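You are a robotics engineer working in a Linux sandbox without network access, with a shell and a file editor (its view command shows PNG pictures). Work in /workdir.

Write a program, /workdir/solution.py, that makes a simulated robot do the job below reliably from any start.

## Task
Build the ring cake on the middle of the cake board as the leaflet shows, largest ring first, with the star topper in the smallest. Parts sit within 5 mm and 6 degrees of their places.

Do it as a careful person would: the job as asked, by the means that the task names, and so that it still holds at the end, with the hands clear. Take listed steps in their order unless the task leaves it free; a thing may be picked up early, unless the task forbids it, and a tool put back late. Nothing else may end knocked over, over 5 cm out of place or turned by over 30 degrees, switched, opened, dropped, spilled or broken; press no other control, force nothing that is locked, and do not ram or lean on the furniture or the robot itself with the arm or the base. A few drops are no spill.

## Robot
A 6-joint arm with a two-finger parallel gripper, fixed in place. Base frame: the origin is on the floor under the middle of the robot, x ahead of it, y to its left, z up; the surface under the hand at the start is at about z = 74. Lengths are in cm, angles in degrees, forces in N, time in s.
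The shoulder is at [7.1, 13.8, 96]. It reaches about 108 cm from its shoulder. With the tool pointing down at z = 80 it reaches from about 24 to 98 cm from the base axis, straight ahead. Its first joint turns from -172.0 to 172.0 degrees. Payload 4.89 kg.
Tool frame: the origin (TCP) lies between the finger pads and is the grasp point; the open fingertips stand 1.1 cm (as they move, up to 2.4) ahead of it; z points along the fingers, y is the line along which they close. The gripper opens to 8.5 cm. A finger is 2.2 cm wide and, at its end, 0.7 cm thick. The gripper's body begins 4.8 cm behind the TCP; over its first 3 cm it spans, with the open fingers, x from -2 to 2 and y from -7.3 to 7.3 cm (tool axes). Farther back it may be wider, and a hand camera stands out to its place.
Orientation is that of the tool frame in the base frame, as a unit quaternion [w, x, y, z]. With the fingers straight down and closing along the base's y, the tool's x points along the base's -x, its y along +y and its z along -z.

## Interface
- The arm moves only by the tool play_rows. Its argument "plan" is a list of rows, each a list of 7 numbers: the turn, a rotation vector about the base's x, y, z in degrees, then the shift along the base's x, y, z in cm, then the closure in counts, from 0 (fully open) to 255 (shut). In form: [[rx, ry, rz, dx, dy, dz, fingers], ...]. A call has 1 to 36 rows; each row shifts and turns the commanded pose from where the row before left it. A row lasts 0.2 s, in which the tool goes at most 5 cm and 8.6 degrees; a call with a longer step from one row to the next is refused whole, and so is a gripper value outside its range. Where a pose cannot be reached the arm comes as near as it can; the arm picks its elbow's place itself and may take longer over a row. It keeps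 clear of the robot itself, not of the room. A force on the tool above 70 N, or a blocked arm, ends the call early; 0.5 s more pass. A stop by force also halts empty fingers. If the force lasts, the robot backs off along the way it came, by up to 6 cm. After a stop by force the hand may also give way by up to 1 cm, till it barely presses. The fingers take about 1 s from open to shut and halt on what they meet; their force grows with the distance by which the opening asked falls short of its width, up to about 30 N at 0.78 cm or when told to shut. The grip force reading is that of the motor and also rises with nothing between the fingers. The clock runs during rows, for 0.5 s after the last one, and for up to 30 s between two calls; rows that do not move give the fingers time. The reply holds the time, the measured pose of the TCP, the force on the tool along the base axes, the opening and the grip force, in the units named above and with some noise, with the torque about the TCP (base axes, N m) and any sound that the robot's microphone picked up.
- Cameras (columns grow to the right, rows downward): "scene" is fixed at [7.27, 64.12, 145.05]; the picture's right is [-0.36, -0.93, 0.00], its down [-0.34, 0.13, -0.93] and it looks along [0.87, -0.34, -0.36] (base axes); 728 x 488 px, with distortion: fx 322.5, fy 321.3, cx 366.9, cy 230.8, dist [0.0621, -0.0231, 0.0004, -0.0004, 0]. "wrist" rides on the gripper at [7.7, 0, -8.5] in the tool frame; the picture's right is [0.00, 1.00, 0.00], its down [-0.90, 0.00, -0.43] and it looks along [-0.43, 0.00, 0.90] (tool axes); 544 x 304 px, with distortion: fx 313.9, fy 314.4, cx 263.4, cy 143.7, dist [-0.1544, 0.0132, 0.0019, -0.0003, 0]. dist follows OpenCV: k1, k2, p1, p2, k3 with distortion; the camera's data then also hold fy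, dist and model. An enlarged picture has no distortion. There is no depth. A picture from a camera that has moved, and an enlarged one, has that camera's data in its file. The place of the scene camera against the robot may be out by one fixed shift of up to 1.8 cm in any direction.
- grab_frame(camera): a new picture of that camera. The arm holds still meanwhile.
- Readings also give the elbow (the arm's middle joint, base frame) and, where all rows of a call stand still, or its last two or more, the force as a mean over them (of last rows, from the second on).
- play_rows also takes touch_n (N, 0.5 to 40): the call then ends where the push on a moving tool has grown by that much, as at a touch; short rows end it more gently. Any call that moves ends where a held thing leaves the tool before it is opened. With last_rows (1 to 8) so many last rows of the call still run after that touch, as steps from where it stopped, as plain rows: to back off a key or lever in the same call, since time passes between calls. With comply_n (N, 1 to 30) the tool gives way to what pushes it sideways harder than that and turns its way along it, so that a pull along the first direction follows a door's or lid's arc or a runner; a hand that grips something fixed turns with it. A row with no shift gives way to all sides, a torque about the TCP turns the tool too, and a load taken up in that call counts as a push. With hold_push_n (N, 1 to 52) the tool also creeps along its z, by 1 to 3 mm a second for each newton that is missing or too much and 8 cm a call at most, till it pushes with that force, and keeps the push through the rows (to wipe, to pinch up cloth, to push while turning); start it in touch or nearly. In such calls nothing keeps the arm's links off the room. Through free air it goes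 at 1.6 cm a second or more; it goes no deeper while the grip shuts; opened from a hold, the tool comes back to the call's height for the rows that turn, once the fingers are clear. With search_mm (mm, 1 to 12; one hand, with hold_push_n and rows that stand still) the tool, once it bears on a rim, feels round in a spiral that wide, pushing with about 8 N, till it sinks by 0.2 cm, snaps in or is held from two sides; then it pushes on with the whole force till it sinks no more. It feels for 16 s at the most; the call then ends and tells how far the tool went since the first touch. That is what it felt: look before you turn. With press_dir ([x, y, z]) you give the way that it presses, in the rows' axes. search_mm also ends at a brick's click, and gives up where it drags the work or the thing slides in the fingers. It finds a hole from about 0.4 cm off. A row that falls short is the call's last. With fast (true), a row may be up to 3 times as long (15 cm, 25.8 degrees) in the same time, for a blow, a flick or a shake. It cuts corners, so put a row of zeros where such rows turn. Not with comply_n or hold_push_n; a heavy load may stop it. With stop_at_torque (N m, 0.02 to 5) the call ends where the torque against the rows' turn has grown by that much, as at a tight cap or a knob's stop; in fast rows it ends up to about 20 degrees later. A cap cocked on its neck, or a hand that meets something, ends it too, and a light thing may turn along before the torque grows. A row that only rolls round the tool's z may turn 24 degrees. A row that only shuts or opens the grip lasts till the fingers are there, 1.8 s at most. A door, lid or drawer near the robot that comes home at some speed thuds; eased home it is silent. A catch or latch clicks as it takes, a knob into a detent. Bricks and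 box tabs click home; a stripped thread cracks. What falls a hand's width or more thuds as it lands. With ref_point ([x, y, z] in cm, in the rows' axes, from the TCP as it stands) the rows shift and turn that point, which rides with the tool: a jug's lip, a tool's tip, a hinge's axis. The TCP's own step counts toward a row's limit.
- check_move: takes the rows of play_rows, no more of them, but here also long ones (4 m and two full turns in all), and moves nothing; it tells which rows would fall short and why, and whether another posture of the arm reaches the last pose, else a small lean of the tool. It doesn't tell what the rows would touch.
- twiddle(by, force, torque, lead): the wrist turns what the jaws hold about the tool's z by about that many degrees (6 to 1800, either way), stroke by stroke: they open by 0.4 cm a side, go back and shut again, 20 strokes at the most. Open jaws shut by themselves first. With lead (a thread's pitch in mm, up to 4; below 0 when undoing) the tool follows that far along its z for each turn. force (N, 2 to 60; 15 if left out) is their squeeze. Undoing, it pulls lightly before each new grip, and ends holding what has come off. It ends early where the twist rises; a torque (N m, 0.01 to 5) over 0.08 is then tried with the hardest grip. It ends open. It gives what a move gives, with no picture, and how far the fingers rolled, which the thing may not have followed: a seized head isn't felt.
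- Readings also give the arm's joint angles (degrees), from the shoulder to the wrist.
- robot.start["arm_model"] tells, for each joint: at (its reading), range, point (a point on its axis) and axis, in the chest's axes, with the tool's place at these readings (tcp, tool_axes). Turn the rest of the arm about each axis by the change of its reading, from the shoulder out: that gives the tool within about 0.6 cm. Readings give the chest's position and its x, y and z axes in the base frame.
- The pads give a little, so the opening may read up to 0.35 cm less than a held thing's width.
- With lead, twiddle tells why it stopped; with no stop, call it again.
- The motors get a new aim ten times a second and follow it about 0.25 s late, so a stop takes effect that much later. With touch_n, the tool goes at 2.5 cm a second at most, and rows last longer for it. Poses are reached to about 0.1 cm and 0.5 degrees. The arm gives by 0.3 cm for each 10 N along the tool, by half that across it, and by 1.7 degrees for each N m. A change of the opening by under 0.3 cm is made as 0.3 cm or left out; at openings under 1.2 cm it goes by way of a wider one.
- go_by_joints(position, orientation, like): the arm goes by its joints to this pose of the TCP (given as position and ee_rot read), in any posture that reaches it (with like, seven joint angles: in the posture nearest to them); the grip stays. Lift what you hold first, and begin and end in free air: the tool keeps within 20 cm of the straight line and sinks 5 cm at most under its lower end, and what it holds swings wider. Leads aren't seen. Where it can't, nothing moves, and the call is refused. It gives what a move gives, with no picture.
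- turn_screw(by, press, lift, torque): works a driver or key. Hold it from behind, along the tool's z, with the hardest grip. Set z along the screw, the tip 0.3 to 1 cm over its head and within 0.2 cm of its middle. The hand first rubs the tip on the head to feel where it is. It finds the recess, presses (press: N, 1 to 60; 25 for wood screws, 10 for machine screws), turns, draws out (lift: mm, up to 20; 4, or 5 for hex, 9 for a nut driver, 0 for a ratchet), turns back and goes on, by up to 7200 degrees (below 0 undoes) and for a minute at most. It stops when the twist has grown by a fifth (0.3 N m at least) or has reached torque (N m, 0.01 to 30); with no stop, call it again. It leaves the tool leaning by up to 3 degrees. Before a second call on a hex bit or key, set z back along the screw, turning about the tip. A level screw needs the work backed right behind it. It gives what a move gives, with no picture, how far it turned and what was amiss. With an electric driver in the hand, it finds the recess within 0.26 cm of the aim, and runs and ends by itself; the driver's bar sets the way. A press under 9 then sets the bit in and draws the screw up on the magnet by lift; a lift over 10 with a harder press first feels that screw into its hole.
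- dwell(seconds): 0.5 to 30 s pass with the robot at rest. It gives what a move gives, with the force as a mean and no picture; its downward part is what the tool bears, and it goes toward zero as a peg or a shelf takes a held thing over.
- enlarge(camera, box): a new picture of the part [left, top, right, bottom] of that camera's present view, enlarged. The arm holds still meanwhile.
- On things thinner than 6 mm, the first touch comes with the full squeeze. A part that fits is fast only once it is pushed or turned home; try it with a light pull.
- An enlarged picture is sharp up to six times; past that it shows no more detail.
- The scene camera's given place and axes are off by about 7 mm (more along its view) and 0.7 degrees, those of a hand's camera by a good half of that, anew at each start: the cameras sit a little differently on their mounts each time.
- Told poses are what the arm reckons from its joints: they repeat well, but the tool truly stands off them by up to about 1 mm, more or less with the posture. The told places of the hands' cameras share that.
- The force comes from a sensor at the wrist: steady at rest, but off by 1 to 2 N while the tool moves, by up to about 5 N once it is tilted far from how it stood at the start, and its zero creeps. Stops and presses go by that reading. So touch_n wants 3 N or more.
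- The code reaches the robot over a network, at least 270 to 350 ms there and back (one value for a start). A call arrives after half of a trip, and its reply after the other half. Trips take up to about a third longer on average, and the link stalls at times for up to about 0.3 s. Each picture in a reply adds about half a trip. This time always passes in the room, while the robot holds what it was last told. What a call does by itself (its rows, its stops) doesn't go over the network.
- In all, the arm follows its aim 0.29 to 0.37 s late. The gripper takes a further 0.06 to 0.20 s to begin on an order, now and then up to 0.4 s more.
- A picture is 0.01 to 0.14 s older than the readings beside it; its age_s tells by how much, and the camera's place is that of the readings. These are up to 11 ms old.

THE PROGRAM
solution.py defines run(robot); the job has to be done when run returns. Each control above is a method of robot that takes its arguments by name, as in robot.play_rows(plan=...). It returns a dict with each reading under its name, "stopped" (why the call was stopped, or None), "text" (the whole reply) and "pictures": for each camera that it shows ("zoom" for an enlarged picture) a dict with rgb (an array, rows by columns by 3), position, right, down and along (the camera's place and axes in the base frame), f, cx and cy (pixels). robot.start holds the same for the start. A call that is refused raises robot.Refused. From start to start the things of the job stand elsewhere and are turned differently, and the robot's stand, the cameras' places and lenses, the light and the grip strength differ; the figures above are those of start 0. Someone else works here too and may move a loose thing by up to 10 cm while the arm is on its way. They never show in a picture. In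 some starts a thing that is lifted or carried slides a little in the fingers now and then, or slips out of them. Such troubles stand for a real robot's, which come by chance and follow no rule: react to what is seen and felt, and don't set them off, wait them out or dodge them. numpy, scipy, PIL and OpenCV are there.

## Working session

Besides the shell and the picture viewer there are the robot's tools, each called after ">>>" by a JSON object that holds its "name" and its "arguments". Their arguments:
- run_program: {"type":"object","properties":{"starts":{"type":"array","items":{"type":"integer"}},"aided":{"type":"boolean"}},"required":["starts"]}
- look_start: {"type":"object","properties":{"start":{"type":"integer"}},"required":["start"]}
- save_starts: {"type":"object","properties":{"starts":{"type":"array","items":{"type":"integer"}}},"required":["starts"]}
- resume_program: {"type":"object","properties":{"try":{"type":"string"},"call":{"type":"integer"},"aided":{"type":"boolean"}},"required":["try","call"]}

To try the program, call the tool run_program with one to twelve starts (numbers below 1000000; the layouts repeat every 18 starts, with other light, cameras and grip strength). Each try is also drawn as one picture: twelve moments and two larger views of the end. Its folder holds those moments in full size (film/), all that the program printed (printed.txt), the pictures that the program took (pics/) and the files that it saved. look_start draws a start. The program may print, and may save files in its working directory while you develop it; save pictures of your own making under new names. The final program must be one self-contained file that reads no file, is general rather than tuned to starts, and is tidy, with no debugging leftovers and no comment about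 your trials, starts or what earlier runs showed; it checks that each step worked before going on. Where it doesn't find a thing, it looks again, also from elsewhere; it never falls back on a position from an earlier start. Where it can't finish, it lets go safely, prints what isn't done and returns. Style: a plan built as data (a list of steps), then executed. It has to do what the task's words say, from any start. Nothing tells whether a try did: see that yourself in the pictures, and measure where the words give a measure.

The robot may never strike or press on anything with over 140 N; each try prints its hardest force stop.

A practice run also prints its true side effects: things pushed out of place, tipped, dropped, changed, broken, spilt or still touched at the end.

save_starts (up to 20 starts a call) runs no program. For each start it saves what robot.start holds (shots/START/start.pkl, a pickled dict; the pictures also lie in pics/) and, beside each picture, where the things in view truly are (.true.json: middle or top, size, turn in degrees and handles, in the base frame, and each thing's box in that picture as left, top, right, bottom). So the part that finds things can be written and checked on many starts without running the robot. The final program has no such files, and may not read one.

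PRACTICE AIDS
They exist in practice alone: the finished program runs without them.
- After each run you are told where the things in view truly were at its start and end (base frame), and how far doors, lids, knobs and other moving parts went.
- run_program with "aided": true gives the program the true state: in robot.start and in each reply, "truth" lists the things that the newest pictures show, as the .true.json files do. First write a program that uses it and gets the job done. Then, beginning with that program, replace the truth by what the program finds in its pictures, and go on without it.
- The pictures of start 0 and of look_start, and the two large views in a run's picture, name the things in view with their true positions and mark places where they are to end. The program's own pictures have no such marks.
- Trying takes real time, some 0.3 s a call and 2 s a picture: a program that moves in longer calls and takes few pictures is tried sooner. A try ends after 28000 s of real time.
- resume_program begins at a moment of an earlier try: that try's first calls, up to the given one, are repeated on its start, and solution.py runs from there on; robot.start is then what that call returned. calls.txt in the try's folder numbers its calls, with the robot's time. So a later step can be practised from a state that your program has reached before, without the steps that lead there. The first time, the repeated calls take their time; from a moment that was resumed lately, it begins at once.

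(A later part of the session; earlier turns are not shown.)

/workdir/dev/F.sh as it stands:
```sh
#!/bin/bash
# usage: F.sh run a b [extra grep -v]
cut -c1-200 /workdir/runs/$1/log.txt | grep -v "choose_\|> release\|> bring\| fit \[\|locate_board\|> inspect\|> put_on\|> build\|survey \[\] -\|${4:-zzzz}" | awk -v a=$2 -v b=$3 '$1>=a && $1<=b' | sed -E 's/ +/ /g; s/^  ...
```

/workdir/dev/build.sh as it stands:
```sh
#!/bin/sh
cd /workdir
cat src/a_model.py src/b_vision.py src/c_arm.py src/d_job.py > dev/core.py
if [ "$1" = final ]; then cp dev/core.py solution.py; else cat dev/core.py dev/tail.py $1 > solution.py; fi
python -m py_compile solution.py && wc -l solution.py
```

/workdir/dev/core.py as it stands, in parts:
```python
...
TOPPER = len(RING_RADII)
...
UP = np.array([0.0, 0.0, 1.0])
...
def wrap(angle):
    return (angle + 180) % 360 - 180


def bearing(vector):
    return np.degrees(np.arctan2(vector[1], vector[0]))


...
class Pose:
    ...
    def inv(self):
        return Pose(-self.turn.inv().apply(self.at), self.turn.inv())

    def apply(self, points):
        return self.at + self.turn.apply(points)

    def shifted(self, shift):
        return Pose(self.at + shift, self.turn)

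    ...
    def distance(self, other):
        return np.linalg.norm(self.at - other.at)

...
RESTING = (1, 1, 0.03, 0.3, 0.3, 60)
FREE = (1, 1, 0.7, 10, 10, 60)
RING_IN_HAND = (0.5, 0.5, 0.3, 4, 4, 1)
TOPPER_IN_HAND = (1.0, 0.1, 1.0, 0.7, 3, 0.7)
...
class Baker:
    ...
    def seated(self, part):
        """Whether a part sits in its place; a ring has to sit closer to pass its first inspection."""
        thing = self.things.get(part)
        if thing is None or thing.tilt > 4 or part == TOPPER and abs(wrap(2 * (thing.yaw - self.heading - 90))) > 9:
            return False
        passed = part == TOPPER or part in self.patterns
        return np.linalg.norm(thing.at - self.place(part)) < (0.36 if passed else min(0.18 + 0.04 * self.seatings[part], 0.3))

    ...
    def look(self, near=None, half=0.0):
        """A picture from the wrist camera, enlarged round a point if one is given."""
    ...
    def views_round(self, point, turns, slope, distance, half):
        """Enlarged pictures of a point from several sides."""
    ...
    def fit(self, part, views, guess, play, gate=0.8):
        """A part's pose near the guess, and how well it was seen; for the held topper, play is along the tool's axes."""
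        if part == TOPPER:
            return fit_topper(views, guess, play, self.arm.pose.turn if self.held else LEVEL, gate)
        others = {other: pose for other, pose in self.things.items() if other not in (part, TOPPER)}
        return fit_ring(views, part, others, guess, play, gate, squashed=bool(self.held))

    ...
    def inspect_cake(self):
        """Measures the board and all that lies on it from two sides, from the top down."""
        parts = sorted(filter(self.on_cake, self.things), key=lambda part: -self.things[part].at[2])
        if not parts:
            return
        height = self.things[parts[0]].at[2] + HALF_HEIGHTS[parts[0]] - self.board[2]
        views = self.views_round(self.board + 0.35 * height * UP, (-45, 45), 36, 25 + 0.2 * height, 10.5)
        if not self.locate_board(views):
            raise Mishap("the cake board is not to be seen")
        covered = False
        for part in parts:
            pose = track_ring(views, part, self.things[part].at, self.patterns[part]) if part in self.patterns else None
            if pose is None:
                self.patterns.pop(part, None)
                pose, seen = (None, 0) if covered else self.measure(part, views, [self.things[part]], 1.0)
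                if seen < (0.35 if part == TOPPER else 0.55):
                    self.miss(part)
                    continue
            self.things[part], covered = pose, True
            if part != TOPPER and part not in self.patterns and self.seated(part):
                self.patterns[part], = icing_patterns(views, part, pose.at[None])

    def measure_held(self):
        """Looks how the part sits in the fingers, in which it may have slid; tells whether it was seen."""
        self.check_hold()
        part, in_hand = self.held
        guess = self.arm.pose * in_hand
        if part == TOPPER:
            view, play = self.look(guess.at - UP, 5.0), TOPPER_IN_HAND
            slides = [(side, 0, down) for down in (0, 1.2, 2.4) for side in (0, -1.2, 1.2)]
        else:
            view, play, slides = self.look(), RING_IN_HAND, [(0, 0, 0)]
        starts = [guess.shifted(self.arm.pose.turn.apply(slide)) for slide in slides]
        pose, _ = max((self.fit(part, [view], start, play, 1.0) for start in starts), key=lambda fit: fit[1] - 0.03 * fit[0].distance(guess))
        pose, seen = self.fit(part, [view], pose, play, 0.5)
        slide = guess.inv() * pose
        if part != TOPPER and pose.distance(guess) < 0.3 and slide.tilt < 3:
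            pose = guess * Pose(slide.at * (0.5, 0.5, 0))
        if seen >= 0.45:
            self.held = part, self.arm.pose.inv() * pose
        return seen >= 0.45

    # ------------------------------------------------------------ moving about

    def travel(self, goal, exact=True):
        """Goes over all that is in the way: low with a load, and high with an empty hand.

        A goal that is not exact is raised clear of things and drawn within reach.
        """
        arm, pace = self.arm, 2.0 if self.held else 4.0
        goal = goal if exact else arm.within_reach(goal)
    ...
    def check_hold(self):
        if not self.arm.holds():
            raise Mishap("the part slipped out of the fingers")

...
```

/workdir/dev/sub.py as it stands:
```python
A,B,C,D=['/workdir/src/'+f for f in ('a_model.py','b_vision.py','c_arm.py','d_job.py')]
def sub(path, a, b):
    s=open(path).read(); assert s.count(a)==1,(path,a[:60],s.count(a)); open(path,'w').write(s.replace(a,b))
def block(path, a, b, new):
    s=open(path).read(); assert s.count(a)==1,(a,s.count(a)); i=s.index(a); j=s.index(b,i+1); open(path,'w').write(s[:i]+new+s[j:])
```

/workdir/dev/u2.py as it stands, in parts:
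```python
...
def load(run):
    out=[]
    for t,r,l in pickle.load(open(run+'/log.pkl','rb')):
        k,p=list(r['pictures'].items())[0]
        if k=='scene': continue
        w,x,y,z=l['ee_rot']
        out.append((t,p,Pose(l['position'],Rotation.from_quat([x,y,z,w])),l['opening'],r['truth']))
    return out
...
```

>>> {"name": "run_program", "arguments": {"starts": [2,4,8,10,12,13,15,17], "aided": true}}

```text
start 2: the program ran to its end; ended at 619 s after 331 calls; force stops 0; side effects: none; picture: runs/020_start2/film.png
truly, at the start (base frame, cm): cake board middle [85.0, -13.0, 74.6], turned -90.0 degrees; almond ring middle [92.8, 6.7, 74.7], turned -9.0 degrees; almond ring middle [90.2, -35.8, 74.7], turned 3.0 degrees; almond ring middle [73.0, -30.5, 74.7], turned 62.0 degrees; almond ring middle [76.4, 4.7, 74.7], turned 114.0 degrees; almond ring middle [68.0, -16.0, 74.7], turned 124.0 degrees; almond ring middle [71.5, 17.4, 74.7], turned -88.0 degrees; almond ring middle [65.2, -3.8, 74.7], turned 177.0 degrees; star topper middle [78.5, -47.5, 78.0], turned 168.0 degrees; topper rest middle [79.5, -40.2, 74.8], turned 0.0 degrees
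truly, at the end (base frame, cm): cake board middle [85.0, -13.0, 74.6], turned -90.0 degrees; almond ring middle [85.1, -13.0, 75.9], turned -10.0 degrees; almond ring middle [85.1, -13.1, 77.4], turned 3.0 degrees; almond ring middle [85.0, -13.0, 78.9], turned 61.0 degrees; almond ring middle [85.0, -13.0, 80.4], turned 114.0 degrees; almond ring middle [85.1, -13.1, 81.9], turned 123.0 degrees; almond ring middle [85.1, -13.1, 83.4], turned -89.0 degrees; almond ring middle [85.2, -13.1, 84.9], turned 177.0 degrees; star topper middle [85.1, -13.2, 88.5], turned 89.0 degrees; topper rest middle [79.5, -40.2, 74.8], turned 0.0 degrees
truly, parts that move: brown carton back bottom flap turns from 90 (shut) to 0 (open) degrees: 0 at the start, 0 to 0 on the way, 0 at the end; brown carton back wall turns from 90 (shut) to 0 (open) degrees: 178 at the start, 178 to 178 on the way, 178 at the end; brown carton back top flap turns from 90 (shut) to 0 (open) degrees: 0 at the start, 0 to 0 on the way, 0 at the end; brown carton right wall turns from 90 (shut) to 0 (open) degrees: 2 at the start, 2 to 2 on the way, 2 at the end
The ring cake is built.
takes 8 [] 561s

start 4: the program ran to its end; ended at 698 s after 359 calls; force stops 0; side effects: none; picture: runs/020_start4/film.png
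truly, at the start (base frame, cm): cake board middle [70.0, -8.0, 74.6], turned -90.0 degrees; almond ring middle [73.5, 12.7, 74.7], turned -7.0 degrees; almond ring middle [74.1, -27.7, 74.7], turned 33.0 degrees; almond ring middle [58.0, -25.5, 74.7], turned 62.0 degrees; almond ring middle [58.5, 10.6, 74.7], turned 93.0 degrees; almond ring middle [53.0, -11.0, 74.7], turned 124.0 degrees; almond ring middle [60.0, 22.2, 74.7], turned -172.0 degrees; almond ring middle [55.4, 0.2, 74.7], turned -144.0 degrees; star topper middle [67.1, -41.9, 78.0], turned -161.0 degrees; topper rest middle [64.5, -35.2, 74.8], turned 0.0 degrees
truly, at the end (base frame, cm): cake board middle [70.0, -8.0, 74.6], turned -90.0 degrees; almond ring middle [70.2, -8.0, 75.9], turned -4.0 degrees; almond ring middle [70.0, -8.0, 77.4], turned 33.0 degrees; almond ring middle [70.1, -8.0, 78.9], turned 62.0 degrees; almond ring middle [70.1, -8.0, 80.4], turned 94.0 degrees; almond ring middle [70.1, -8.0, 81.9], turned 125.0 degrees; almond ring middle [70.2, -7.9, 83.4], turned -175.0 degrees; almond ring middle [69.9, -8.0, 84.9], turned -143.0 degrees; star topper middle [70.0, -8.1, 88.5], turned -90.0 degrees; topper rest middle [64.5, -35.2, 74.8], turned 0.0 degrees
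truly, parts that move: brown carton back top flap turns from 90 (shut) to 0 (open) degrees: 0 at the start, 0 to 0 on the way, 0 at the end; brown carton back wall turns from 90 (shut) to 0 (open) degrees: 178 at the start, 178 to 178 on the way, 178 at the end; brown carton back bottom flap turns from 90 (shut) to 0 (open) degrees: 0 at the start, 0 to 0 on the way, 0 at the end; brown carton right wall turns from 90 (shut) to 0 (open) degrees: 2 at the start, 2 to 2 on the way, 2 at the end; brown carton right top flap turns from 90 (shut) to 0 (open) degrees: -0 at the start, -0 to -0 on the way, -0 at the end
The ring cake is built.
takes 9 [] 611s

start 8: the program ran to its end; ended at 791 s after 405 calls; force stops 0; side effects: none; picture: runs/020_start8/film.png
truly, at the start (base frame, cm): cake board middle [77.9, -22.2, 74.6], turned -86.0 degrees; almond ring middle [79.7, -4.7, 74.7], turned 0.0 degrees; almond ring middle [82.0, -43.1, 74.7], turned -8.0 degrees; almond ring middle [63.0, -40.5, 74.7], turned 62.0 degrees; almond ring middle [59.5, -7.1, 74.7], turned 92.0 degrees; almond ring middle [58.0, -26.0, 74.7], turned 124.0 degrees; almond ring middle [61.8, 5.0, 74.7], turned 139.0 degrees; almond ring middle [54.9, -16.4, 74.7], turned -178.0 degrees; star topper middle [62.3, -58.2, 78.0], turned -94.0 degrees; topper rest middle [69.5, -50.2, 74.8], turned 0.0 degrees
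truly, at the end (base frame, cm): cake board middle [77.9, -22.2, 74.6], turned -86.0 degrees; almond ring middle [78.0, -22.2, 75.9], turned 2.0 degrees; almond ring middle [78.0, -22.2, 77.4], turned 23.0 degrees; almond ring middle [78.0, -22.1, 78.9], turned 62.0 degrees; almond ring middle [78.0, -22.1, 80.4], turned 93.0 degrees; almond ring middle [78.0, -22.1, 81.9], turned 124.0 degrees; almond ring middle [78.0, -22.2, 83.4], turned 137.0 degrees; almond ring middle [78.0, -22.4, 84.9], turned -178.0 degrees; star topper middle [77.9, -22.5, 88.5], turned -90.0 degrees; topper rest middle [69.5, -50.2, 74.8], turned 0.0 degrees
truly, parts that move: brown carton right wall turns from 90 (shut) to 0 (open) degrees: 2 at the start, 2 to 2 on the way, 2 at the end; brown carton right bottom flap turns from 90 (shut) to 0 (open) degrees: -0 at the start, -0 to -0 on the way, -0 at the end; brown carton right top flap turns from 90 (shut) to 0 (open) degrees: -0 at the start, -0 to -0 on the way, -0 at the end; brown carton back wall turns from 90 (shut) to 0 (open) degrees: 178 at the start, 178 to 178 on the way, 178 at the end; brown carton back top flap turns from 90 (shut) to 0 (open) degrees: 0 at the start, 0 to 0 on the way, 0 at the end
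The ring cake is built.
takes 11 ['check_part[1]@78:the part is not where it was'] 701s

start 10: the program ran to its end; ended at 651 s after 360 calls; force stops 0; side effects: none; picture: runs/020_start10/film.png
truly, at the start (base frame, cm): cake board middle [40.3, -65.7, 74.6], turned -135.0 degrees; almond ring middle [61.0, -53.4, 74.7], turned -39.0 degrees; almond ring middle [29.6, -81.5, 74.7], turned -21.0 degrees; almond ring middle [18.0, -67.1, 74.7], turned 29.0 degrees; almond ring middle [40.2, -42.5, 74.7], turned 50.0 degrees; almond ring middle [26.2, -55.9, 74.7], turned 79.0 degrees; almond ring middle [51.7, -36.0, 74.7], turned -76.0 degrees; almond ring middle [34.6, -50.8, 74.7], turned 133.0 degrees; star topper middle [15.4, -89.0, 78.0], turned 49.0 degrees; topper rest middle [17.2, -81.1, 74.8], turned -45.0 degrees
truly, at the end (base frame, cm): cake board middle [40.3, -65.7, 74.6], turned -135.0 degrees; almond ring middle [40.3, -65.7, 75.9], turned -38.0 degrees; almond ring middle [40.4, -65.8, 77.4], turned -20.0 degrees; almond ring middle [40.4, -65.8, 78.9], turned 29.0 degrees; almond ring middle [40.4, -65.7, 80.4], turned 36.0 degrees; almond ring middle [40.4, -65.8, 81.9], turned 80.0 degrees; almond ring middle [40.3, -65.8, 83.4], turned -76.0 degrees; almond ring middle [40.2, -65.9, 84.9], turned 134.0 degrees; star topper middle [40.1, -66.0, 88.5], turned 45.0 degrees; topper rest middle [17.2, -81.1, 74.8], turned -45.0 degrees
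truly, parts that move: brown carton right bottom flap turns from 90 (shut) to 0 (open) degrees: -0 at the start, -0 to -0 on the way, -0 at the end; brown carton right wall turns from 90 (shut) to 0 (open) degrees: 2 at the start, 2 to 2 on the way, 2 at the end; brown carton back bottom flap turns from 90 (shut) to 0 (open) degrees: 0 at the start, 0 to 0 on the way, 0 at the end; brown carton back wall turns from 90 (shut) to 0 (open) degrees: 178 at the start, 178 to 178 on the way, 178 at the end; brown carton back top flap turns from 90 (shut) to 0 (open) degrees: 0 at the start, 0 to 0 on the way, 0 at the end
The ring cake is built.
takes 9 [] 591s

start 12: the program ran to its end; ended at 842 s after 462 calls; force stops 0; side effects: none; picture: runs/020_start12/film.png
truly, at the start (base frame, cm): cake board middle [82.3, -16.9, 74.6], turned -90.0 degrees; almond ring middle [86.9, 5.3, 74.7], turned 1.0 degrees; almond ring middle [85.9, -39.6, 74.7], turned 24.0 degrees; almond ring middle [64.9, -35.0, 74.7], turned 71.0 degrees; almond ring middle [66.6, -2.5, 74.7], turned 0.0 degrees; almond ring middle [63.0, -21.0, 74.7], turned 124.0 degrees; almond ring middle [70.8, 11.8, 74.7], turned 153.0 degrees; almond ring middle [62.0, -11.5, 74.7], turned -174.0 degrees; star topper middle [66.0, -48.4, 78.0], turned 133.0 degrees; red tape gun middle [75.4, 25.0, 76.9], turned 0.0 degrees
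truly, at the end (base frame, cm): cake board middle [82.3, -16.9, 74.6], turned -90.0 degrees; almond ring middle [82.3, -16.8, 75.9], turned 1.0 degrees; almond ring middle [82.3, -16.9, 77.4], turned 24.0 degrees; almond ring middle [82.4, -16.9, 78.9], turned 71.0 degrees; almond ring middle [82.4, -16.9, 80.4], turned -1.0 degrees; almond ring middle [82.4, -16.9, 81.9], turned 125.0 degrees; almond ring middle [82.4, -16.8, 83.4], turned 150.0 degrees; almond ring middle [82.4, -16.8, 84.9], turned -175.0 degrees; star topper middle [82.3, -16.7, 88.5], turned 90.0 degrees; topper rest middle [74.5, -45.2, 74.8], turned 0.0 degrees
truly, parts that move: brown carton right bottom flap turns from 90 (shut) to 0 (open) degrees: -0 at the start, -0 to -0 on the way, -0 at the end; brown carton right wall turns from 90 (shut) to 0 (open) degrees: 2 at the start, 2 to 2 on the way, 2 at the end; brown carton right top flap turns from 90 (shut) to 0 (open) degrees: -0 at the start, -0 to -0 on the way, -0 at the end; brown carton back wall turns from 90 (shut) to 0 (open) degrees: 178 at the start, 178 to 178 on the way, 178 at the end; brown carton back bottom flap turns from 90 (shut) to 0 (open) degrees: 0 at the start, 0 to 0 on the way, 0 at the end; brown carton back top flap turns from 90 (shut) to 0 (open) degrees: 0 at the start, 0 to 0 on the way, 0 at the end
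The ring cake is built.
takes 11 ['play@176:stopped in row 6: the held thing left th', 'play@259:stopped in row 5: the held thing left th'] 727s

start 13: the program ran to its end; ended at 786 s after 419 calls; force stops 0; side effects: none; picture: runs/020_start13/film.png
truly, at the start (base frame, cm): cake board middle [71.4, -12.4, 74.6], turned -96.0 degrees; almond ring middle [74.5, 8.0, 74.7], turned -7.0 degrees; almond ring middle [75.7, -35.4, 74.7], turned 45.0 degrees; almond ring middle [58.0, -30.5, 74.7], turned 62.0 degrees; almond ring middle [60.7, 3.7, 74.7], turned 89.0 degrees; almond ring middle [53.0, -16.0, 74.7], turned 124.0 degrees; almond ring middle [60.3, 16.8, 74.7], turned 76.0 degrees; almond ring middle [49.4, -6.4, 74.7], turned -174.0 degrees; star topper middle [50.5, -44.0, 78.0], turned -74.0 degrees; red tape gun middle [65.4, 30.0, 76.9], turned 0.0 degrees; brown carton right bottom flap middle [54.8, 49.0, 74.4], turned to -0.0 degrees (shut 90.0, open 0.0); brown carton right wall middle [63.0, 49.0, 74.4], turned to 2.0 degrees (shut 90.0, open 0.0)
truly, at the end (base frame, cm): cake board middle [71.4, -12.4, 74.6], turned -96.0 degrees; almond ring middle [71.4, -12.4, 75.9], turned -6.0 degrees; almond ring middle [71.3, -12.4, 77.4], turned 47.0 degrees; almond ring middle [71.3, -12.3, 78.9], turned 60.0 degrees; almond ring middle [71.4, -12.3, 80.4], turned 90.0 degrees; almond ring middle [71.5, -12.4, 81.9], turned 123.0 degrees; almond ring middle [71.5, -12.3, 83.4], turned 78.0 degrees; almond ring middle [71.4, -12.4, 84.9], turned -175.0 degrees; star topper middle [71.3, -12.5, 88.5], turned -90.0 degrees; topper rest middle [64.5, -40.2, 74.8], turned 0.0 degrees
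truly, parts that move: brown carton right bottom flap turns from 90 (shut) to 0 (open) degrees: -0 at the start, -0 to -0 on the way, -0 at the end; brown carton right wall turns from 90 (shut) to 0 (open) degrees: 2 at the start, 2 to 2 on the way, 2 at the end; brown carton right top flap turns from 90 (shut) to 0 (open) degrees: -0 at the start, -0 to -0 on the way, -0 at the end; brown carton back wall turns from 90 (shut) to 0 (open) degrees: 178 at the start, 178 to 178 on the way, 178 at the end; brown carton back bottom flap turns from 90 (shut) to 0 (open) degrees: 0 at the start, 0 to 0 on the way, 0 at the end; brown carton back top flap turns from 90 (shut) to 0 (open) degrees: 0 at the start, 0 to 0 on the way, 0 at the end
The ring cake is built.
takes 10 ['check_part[3]@161:the part is not where it was', 'check_hold@315:the part slipped out of the fingers'] 682s

start 15: the program ran to its end; ended at 772 s after 411 calls; force stops 0; side effects: none; picture: runs/020_start15/film.png
truly, at the start (base frame, cm): cake board middle [85.1, -11.6, 74.6], turned -91.0 degrees; almond ring middle [89.9, 7.8, 74.7], turned -9.0 degrees; almond ring middle [90.4, -31.9, 74.7], turned 43.0 degrees; almond ring middle [70.9, -32.1, 74.7], turned 83.0 degrees; almond ring middle [73.0, 3.5, 74.7], turned 93.0 degrees; almond ring middle [67.8, -17.9, 74.7], turned 119.0 degrees; almond ring middle [76.2, 13.8, 74.7], turned 167.0 degrees; almond ring middle [69.0, -7.5, 74.7], turned 174.0 degrees; star topper middle [77.6, -46.0, 78.0], turned 7.0 degrees
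truly, at the end (base frame, cm): cake board middle [85.1, -11.6, 74.6], turned -91.0 degrees; almond ring middle [85.3, -11.6, 75.9], turned -12.0 degrees; almond ring middle [85.1, -11.6, 77.4], turned 88.0 degrees; almond ring middle [85.2, -11.6, 78.9], turned 79.0 degrees; almond ring middle [85.2, -11.6, 80.4], turned 92.0 degrees; almond ring middle [85.3, -11.6, 81.9], turned 120.0 degrees; almond ring middle [85.3, -11.6, 83.4], turned 174.0 degrees; almond ring middle [85.3, -11.5, 84.9], turned 174.0 degrees; star topper middle [85.3, -11.5, 88.5], turned -90.0 degrees
truly, parts that move: brown carton right bottom flap turns from 90 (shut) to 0 (open) degrees: -0 at the start, -0 to -0 on the way, -0 at the end; brown carton right wall turns from 90 (shut) to 0 (open) degrees: 2 at the start, 2 to 2 on the way, 2 at the end; brown carton right top flap turns from 90 (shut) to 0 (open) degrees: -0 at the start, -0 to -0 on the way, -0 at the end; brown carton back wall turns from 90 (shut) to 0 (open) degrees: 178 at the start, 178 to 178 on the way, 178 at the end; brown carton back bottom flap turns from 90 (shut) to 0 (open) degrees: 0 at the start, 0 to 0 on the way, 0 at the end; brown carton back top flap turns from 90 (shut) to 0 (open) degrees: 0 at the start, 0 to 0 on the way, 0 at the end
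The ring cake is built.
takes 9 ['play@125:stopped in row 8: the held thing left th'] 671s

start 17: the program ran to its end; ended at 740 s after 408 calls; force stops 0; side effects: none; picture: runs/020_start17/film.png
truly, at the start (base frame, cm): cake board middle [68.9, -7.0, 74.6], turned -88.0 degrees; almond ring middle [74.6, 12.2, 74.7], turned 5.0 degrees; almond ring middle [74.7, -26.0, 74.7], turned 35.0 degrees; almond ring middle [58.0, -25.5, 74.7], turned 62.0 degrees; almond ring middle [53.0, 9.9, 74.7], turned 75.0 degrees; almond ring middle [53.0, -11.0, 74.7], turned 124.0 degrees; almond ring middle [58.9, 21.3, 74.7], turned 16.0 degrees; almond ring middle [54.4, -1.2, 74.7], turned -169.0 degrees; star topper middle [72.0, -44.1, 78.0], turned -143.0 degrees; red tape gun middle [65.4, 35.0, 76.9], turned 0.0 degrees
truly, at the end (base frame, cm): cake board middle [68.9, -7.0, 74.6], turned -88.0 degrees; almond ring middle [69.0, -7.0, 75.9], turned 3.0 degrees; almond ring middle [68.9, -7.0, 77.4], turned 34.0 degrees; almond ring middle [68.9, -7.0, 78.9], turned 62.0 degrees; almond ring middle [68.9, -7.0, 80.4], turned 74.0 degrees; almond ring middle [69.0, -7.0, 81.9], turned 124.0 degrees; almond ring middle [68.9, -7.1, 83.4], turned 17.0 degrees; almond ring middle [69.0, -7.0, 84.9], turned -168.0 degrees; star topper middle [69.0, -7.0, 88.5], turned -92.0 degrees
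truly, parts that move: brown carton right wall turns from 90 (shut) to 0 (open) degrees: 2 at the start, 2 to 2 on the way, 2 at the end; brown carton back top flap turns from 90 (shut) to 0 (open) degrees: 0 at the start, 0 to 0 on the way, 0 at the end; brown carton right bottom flap turns from 90 (shut) to 0 (open) degrees: -0 at the start, -0 to -0 on the way, -0 at the end; brown carton back wall turns from 90 (shut) to 0 (open) degrees: 178 at the start, 178 to 178 on the way, 178 at the end; brown carton back bottom flap turns from 90 (shut) to 0 (open) degrees: 0 at the start, 0 to 0 on the way, 0 at the end
The ring cake is built.
takes 10 ['play@279:stopped in row 11: the held thing left t'] 634s
```

```bash
cd /workdir/dev; for s in 10 8; do ./F.sh 020_start$s 0 999 "truth [0-6]" | tail -22 | cut -c1-135; echo; done; ls ../shots/13 ../shots/13/pics; python -c "
import json,glob
for f in glob.glob('../shots/13/pics/*scene*.true.json'):
    d=json.load(open(f)); print(type(d)); 
    for t in (d if isinstance(d,list) else d.get('things',d)): 
        if 'ring' not in str(t)[:30] and 'carton' not in str(t)[:40]: print(str(t)[:260])
"
```

```text
264 inspect_cake None 0:0.08 1:0.20 2:0.06 3:0.08 4:0.15 5:0.04
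264 > take [6, 2.5]
280 pinch [5.35, 1] (5.15, 5.15, 1.2)
283 measure_held True ((6, P([0.3 0.07 1.54] y-60 t2.3)), P([ 35.64 -53.27 77.46] y-0 t1.8), 1.3)
287 lower [P([ 40.34 -65.75 84.91] y0 t0.0), 1.3] (P([ 40.35 -65.82 85.19] y0 t0.0), 0.8)
297 inspect_cake None 0:0.09 1:0.21 2:0.07 3:0.08 4:0.18 5:0.03 6:0.39
297 > take [6, 1.3]
315 pinch [5.35, 1] (5.07, 5.12, 1.5)
320 lower [P([ 40.36 -65.76 84.91] y0 t0.0), 1.3] (P([ 40.29 -65.79 84.95] y-0 t0.3), 1.4)
330 inspect_cake None 0:0.09 1:0.21 2:0.08 3:0.08 4:0.14 5:0.03 6:0.13
330 > take [7, 2.5]
339 truth 7 [15.4, -88.9, 78.0] yaw 46.0 tilt 0
340 truth 7 [15.3, -88.9, 80.6] yaw 46.0 tilt 0
341 truth 7 [31.0, -74.5, 80.6] yaw 45.0 tilt 1
343 truth 7 [31.0, -74.5, 80.6] yaw 45.0 tilt 0
343 measure_held True ((7, P([ 0.11 -0. 3.02] y179 t2.8)), P([ 31.1 -74.39 80.52] y46 t2.4), 36.9)
344 truth 7 [40.1, -65.8, 91.5] yaw 45.0 tilt 3
347 measure_held True ((7, P([0.2 0.01 2.82] y179 t0.6)), P([ 40.28 -65.66 91.64] y45 t2.0), 36.6)
348 truth 7 [40.0, -66.0, 91.4] yaw 45.0 tilt 1
349 truth 7 [40.1, -66.0, 88.5] yaw 45.0 tilt 0
349 lower [P([ 40.22 -65.79 88.46] y46 t0.0), 3.0] (P([ 40.2 -65.86 88.6 ] y46 t0.2), 37.2)
358 inspect_cake None 0:0.09 1:0.21 2:0.05 3:0.06 4:0.18 5:0.07 6:0.34 7:0.32

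347 truth 7 [77.9, -22.4, 88.5] yaw -90.0 tilt 1
347 lower [P([ 78.04 -22.29 88.4 ] y90 t0.0), 3.0] (P([ 78. -22.31 88.43] y90 t0.2), 28.1)
348 truth 7 [78.0, -22.4, 88.5] yaw -90.0 tilt 0
356 inspect_cake None 0:0.03 1:0.12 2:0.10 3:0.11 4:0.14 5:0.12 6:0.21 7:0.17
356 > take [7, 3.0]
364 truth 7 [78.0, -22.4, 91.5] yaw -86.0 tilt 0
368 measure_held True ((7, P([0.04 0.09 3.19] y180 t0.3)), P([ 78.12 -22.26 91.41] y90 t0.5), 28.4)
369 truth 7 [78.0, -22.5, 91.5] yaw -90.0 tilt 1
370 truth 7 [78.0, -22.5, 88.5] yaw -90.0 tilt 1
370 lower [P([ 78.04 -22.34 88.4 ] y90 t0.0), 3.0] (P([ 78.05 -22.38 88.42] y90 t0.2), 28.3)
371 truth 7 [78.0, -22.5, 88.5] yaw -90.0 tilt 0
379 inspect_cake None 0:0.03 1:0.09 2:0.08 3:0.08 4:0.12 5:0.10 6:0.22 7:0.19
379 > take [7, 3.0]
387 truth 7 [78.0, -22.5, 91.5] yaw -85.0 tilt 0
388 truth 7 [78.1, -22.4, 91.5] yaw -90.0 tilt 0
391 measure_held True ((7, P([0.02 0.12 2.95] y180 t0.8)), P([ 78.24 -22.32 91.53] y90 t0.8), 28.0)
392 truth 7 [77.9, -22.5, 91.4] yaw -90.0 tilt 1
393 truth 7 [77.9, -22.4, 91.4] yaw -90.0 tilt 1
394 truth 7 [77.9, -22.5, 88.5] yaw -90.0 tilt 1
394 lower [P([ 78.04 -22.34 88.4 ] y90 t0.0), 3.0] (P([ 78.03 -22.38 88.51] y90 t0.3), 28.2)
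395 truth 7 [77.9, -22.5, 88.5] yaw -90.0 tilt 0
403 inspect_cake None 0:0.02 1:0.11 2:0.09 3:0.11 4:0.14 5:0.12 6:0.27 7:0.21

../shots/13:
pics
start.pkl

../shots/13/pics:
000_scene.json
000_scene.png
000_scene.true.json
000_wrist.json
000_wrist.png
000_wrist.true.json
<class 'dict'>
{'name': 'cake board', 'centre': [71.4, -12.4, 74.6], 'size': [17.0, 17.0, 1.2], 'yaw': -96.0, 'tilt': 0, 'foot_top_z': [74.0, 75.2], 'box': [414, 201, 492, 262]}
{'name': 'star topper', 'centre': [50.5, -44.0, 78.0], 'size': [4.6, 3.2, 8.0], 'yaw': -74.0, 'tilt': 0, 'foot_top_z': [74.0, 82.0], 'box': [410, 395, 439, 432]}
{'name': 'red tape gun', 'centre': [65.4, 30.0, 76.9], 'size': [30.7, 12.5, 5.8], 'yaw': 0.0, 'tilt': 0, 'foot_top_z': [74.0, 79.8], 'handles': [[56.0, 28.3, 76.9]], 'box': [324, 104, 429, 142]}
```

>>> {"name": "look_start", "arguments": {"start": 13}}

```text
clock: 0.0
position: [54.14, 14.45, 101.15]
ee_rot: [-0.001, 0.0, 1.0, 0.001]
ft_force: [0.0, 0.0, 0.0]
wrist_torque: [0.0, 0.0, 0.0]
opening: 8.51
grasp_force: 0.0
joint angles: [1.2, 2.0, 0.0, 107.5, 109.5, 89.9, 1.1]
elbow: [7.5, 0.68, 138.53]
chest position: [-0.01, 0.0, 96.02]
chest axes: [[1.0, 0.0, 0.0], [0.0, 1.0, 0.0], [0.0, 0.0, 1.0]]
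pictures: runs/021_start13/pics/000_scene.png, runs/021_start13/pics/000_wrist.png
```

View /workdir/runs/021_start13/pics/000_scene.png

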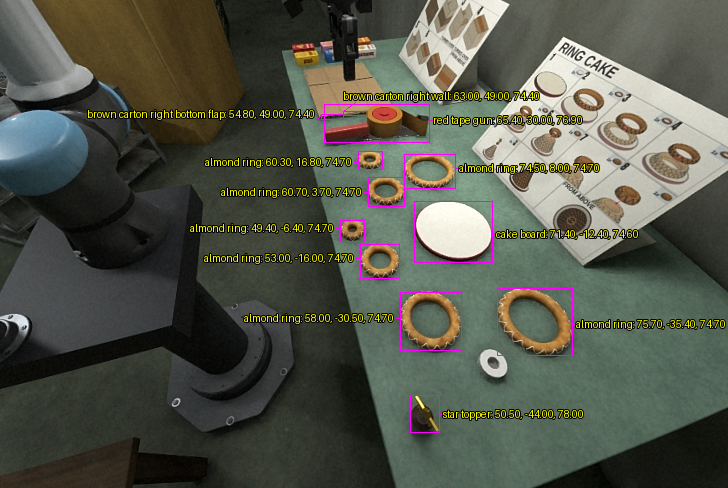

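```bash
cd /workdir/dev; grep -h "fit \[7" ../runs/020_start8/log.txt | awk '$1>=356' | grep -v "^368\|^391" | cut -c1-200; grep -h "survey \[\] ->" ../runs/020_start*/log.txt | cut -c1-70; for s in 2 4 8 10 12 13 15 17; do grep "fit \[7" ../runs/020_start$s/log.txt | tail -2 | sed -E 's/.*-> //' | tr '\n' ' '; echo; done
```

```text
356   683     fit [7, P([ 78.04 -22.29  88.4 ] y90 t0.0), 1.0] -> (P([ 78.03 -22.31  88.41] y94 t0.2), 0.5598226882752183) 
356   683     fit [7, P([ 78.04 -22.29  88.4 ] y90 t0.0), 1.0] -> (P([ 78.   -22.26  88.43] y94 t1.9), 0.6040664981064713) 
379   733     fit [7, P([ 78.04 -22.34  88.4 ] y90 t0.0), 1.0] -> (P([ 78.02 -22.31  88.42] y95 t0.1), 0.5703518254720301) 
379   733     fit [7, P([ 78.04 -22.34  88.4 ] y90 t0.0), 1.0] -> (P([ 78.01 -22.3   88.47] y95 t1.3), 0.6120956988725809) 
403   785     fit [7, P([ 78.04 -22.34  88.4 ] y90 t0.0), 1.0] -> (P([ 77.89 -22.32  88.4 ] y94 t0.1), 0.5202714360309996) 
403   785     fit [7, P([ 78.04 -22.34  88.4 ] y90 t0.0), 1.0] -> (P([ 77.91 -22.35  88.42] y94 t1.8), 0.5613750156647163) 
 44    87 survey [] -> None [ 40.32 -65.71  75.16] -44.4 {5: P([ 51.81
 44    87 survey [] -> None [ 82.37 -16.82  75.18] 0.1 {2: P([ 65.02 -
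209   380 survey [] -> None [ 82.41 -16.86  75.18] -0.4 {0: P([ 82.39 
292   527 survey [] -> None [ 82.43 -16.86  75.18] 0.1 {0: P([ 82.39 -
 44    89 survey [] -> None [ 71.24 -12.35  75.12] 0.3 {2: P([ 57.9  -
193   362 survey [] -> None [ 71.29 -12.33  75.12] -0.2 {0: P([ 71.3  
358   661 survey [] -> None [ 71.29 -12.33  75.12] 0.3 {0: P([ 71.3  -
 44    88 survey [] -> None [ 85.23 -11.64  75.14] 0.1 {2: P([ 70.98 -
168   312 survey [] -> None [ 85.29 -11.64  75.14] 0.1 {0: P([ 85.35 -
 44    86 survey [] -> None [68.79 -7.07 75.12] 0.1 {2: P([ 57.93 -25.
312   559 survey [] -> None [68.84 -7.03 75.12] 0.1 {0: P([68.92 -7.01
 44    88 survey [] -> None [ 85.04 -13.07  75.13] 0.1 {2: P([ 73.06 -
 44    90 survey [] -> None [70.08 -8.05 75.16] -0.2 {4: P([ 53.08 -11
 44    90 survey [] -> None [ 77.96 -22.16  75.1 ] 0.4 {5: P([61.87  4
110   216 survey [] -> None [ 78.02 -22.15  75.1 ] -0.1 {0: P([ 78.   
(P([ 85.16 -13.25  88.42] y-87 t0.1), 0.625)  (P([ 85.14 -13.22  88.42] y-86 t1.4), 0.6324555320336759)  
(P([70.15 -8.21 88.46] y93 t0.1), 0.5666500496068075)  (P([70.13 -8.18 88.49] y92 t1.1), 0.5683093505220305)  
(P([ 77.89 -22.32  88.4 ] y94 t0.1), 0.5202714360309996)  (P([ 77.91 -22.35  88.42] y94 t1.8), 0.5613750156647163)  
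(P([ 40.1  -65.97  88.47] y49 t0.1), 0.5731814359945184)  (P([ 40.09 -65.97  88.47] y49 t0.8), 0.5919958104142483)  
(P([ 82.4  -16.52  88.49] y93 t0.1), 0.637155549744437)  (P([ 82.38 -16.5   88.51] y93 t1.2), 0.6654872674720538)  
(P([ 71.19 -12.39  88.4 ] y94 t0.1), 0.5545216670033745)  (P([ 71.19 -12.38  88.39] y94 t0.9), 0.5580567583478919)  
(P([ 85.42 -11.53  88.46] y93 t0.1), 0.5851183480533395)  (P([ 85.41 -11.52  88.51] y92 t0.5), 0.5593031073311744)  
(P([68.95 -7.06 88.43] y92 t0.1), 0.6831267647546375)  (P([68.93 -7.04 88.46] y92 t1.7), 0.7165210942102653)  
```

```bash
cd /workdir/dev; python - <<'E'
from sub import *
block(D,'    def measure_held','    # ------------------------------------------------------------ moving about','''    def measure_held(self):
        """Looks how the part sits in the fingers, in which it may have slid; tells whether it was seen."""
        self.check_hold()
        part, in_hand = self.held
        guess = self.arm.pose * in_hand
        if part == TOPPER:
            view, (loose, steady) = self.look(guess.at - UP, 5.0), TOPPER_IN_HAND
            slides = [(side, 0, down) for down in (0, 1.2, 2.4) for side in (0, -1.2, 1.2)]
        else:
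            view, (loose, steady), slides = self.look(), RING_IN_HAND, [(0, 0, 0)]
        starts = [guess.shifted(self.arm.pose.turn.apply(slide)) for slide in slides]
        pose, _ = max((self.fit(part, [view], start, loose, 1.0) for start in starts), key=lambda fit: fit[1] - 0.03 * fit[0].distance(guess))
        pose, seen = self.fit(part, [view], pose, loose, 0.5)
        if abs(pose.at[2] - guess.at[2]) < 0.35 and (guess.inv() * pose).tilt < 4.5:
            pose, seen = self.fit(part, [view], Pose((*pose.at[:2], guess.at[2]), guess.turn), steady, 0.5)
            if pose.distance(guess) < 0.25:
                pose = pose.shifted((guess.at - pose.at) / 2)
        if seen >= 0.45:
            self.held = part, self.arm.pose.inv() * pose
        return seen >= 0.45

''')
block(D,'RING_IN_HAND = (','\nGrip =','''# In the hand, a part may have slid, or else is still at the depth at which it was gripped.
RING_IN_HAND = (0.5, 0.5, 0.3, 4, 4, 1), RESTING
TOPPER_IN_HAND = (1, 0.1, 1, 0.7, 3, 0.7), (1, 0.1, 0.02, 0.7, 3, 0.7)
''')
sub(D,'''        views = self.views_round(self.board + 0.35 * height * UP, (-45, 45), 36''','''        front = wrap(self.heading - bearing(self.board - self.arm.shoulder))
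        views = self.views_round(self.board + 0.35 * height * UP, (front - 45, front + 45), 36''')
sub(D,'- 90))) > 9:','- 90))) > 10:')
E
cd ..; dev/build.sh dev/slip.py
```

```text
1387 solution.py
```

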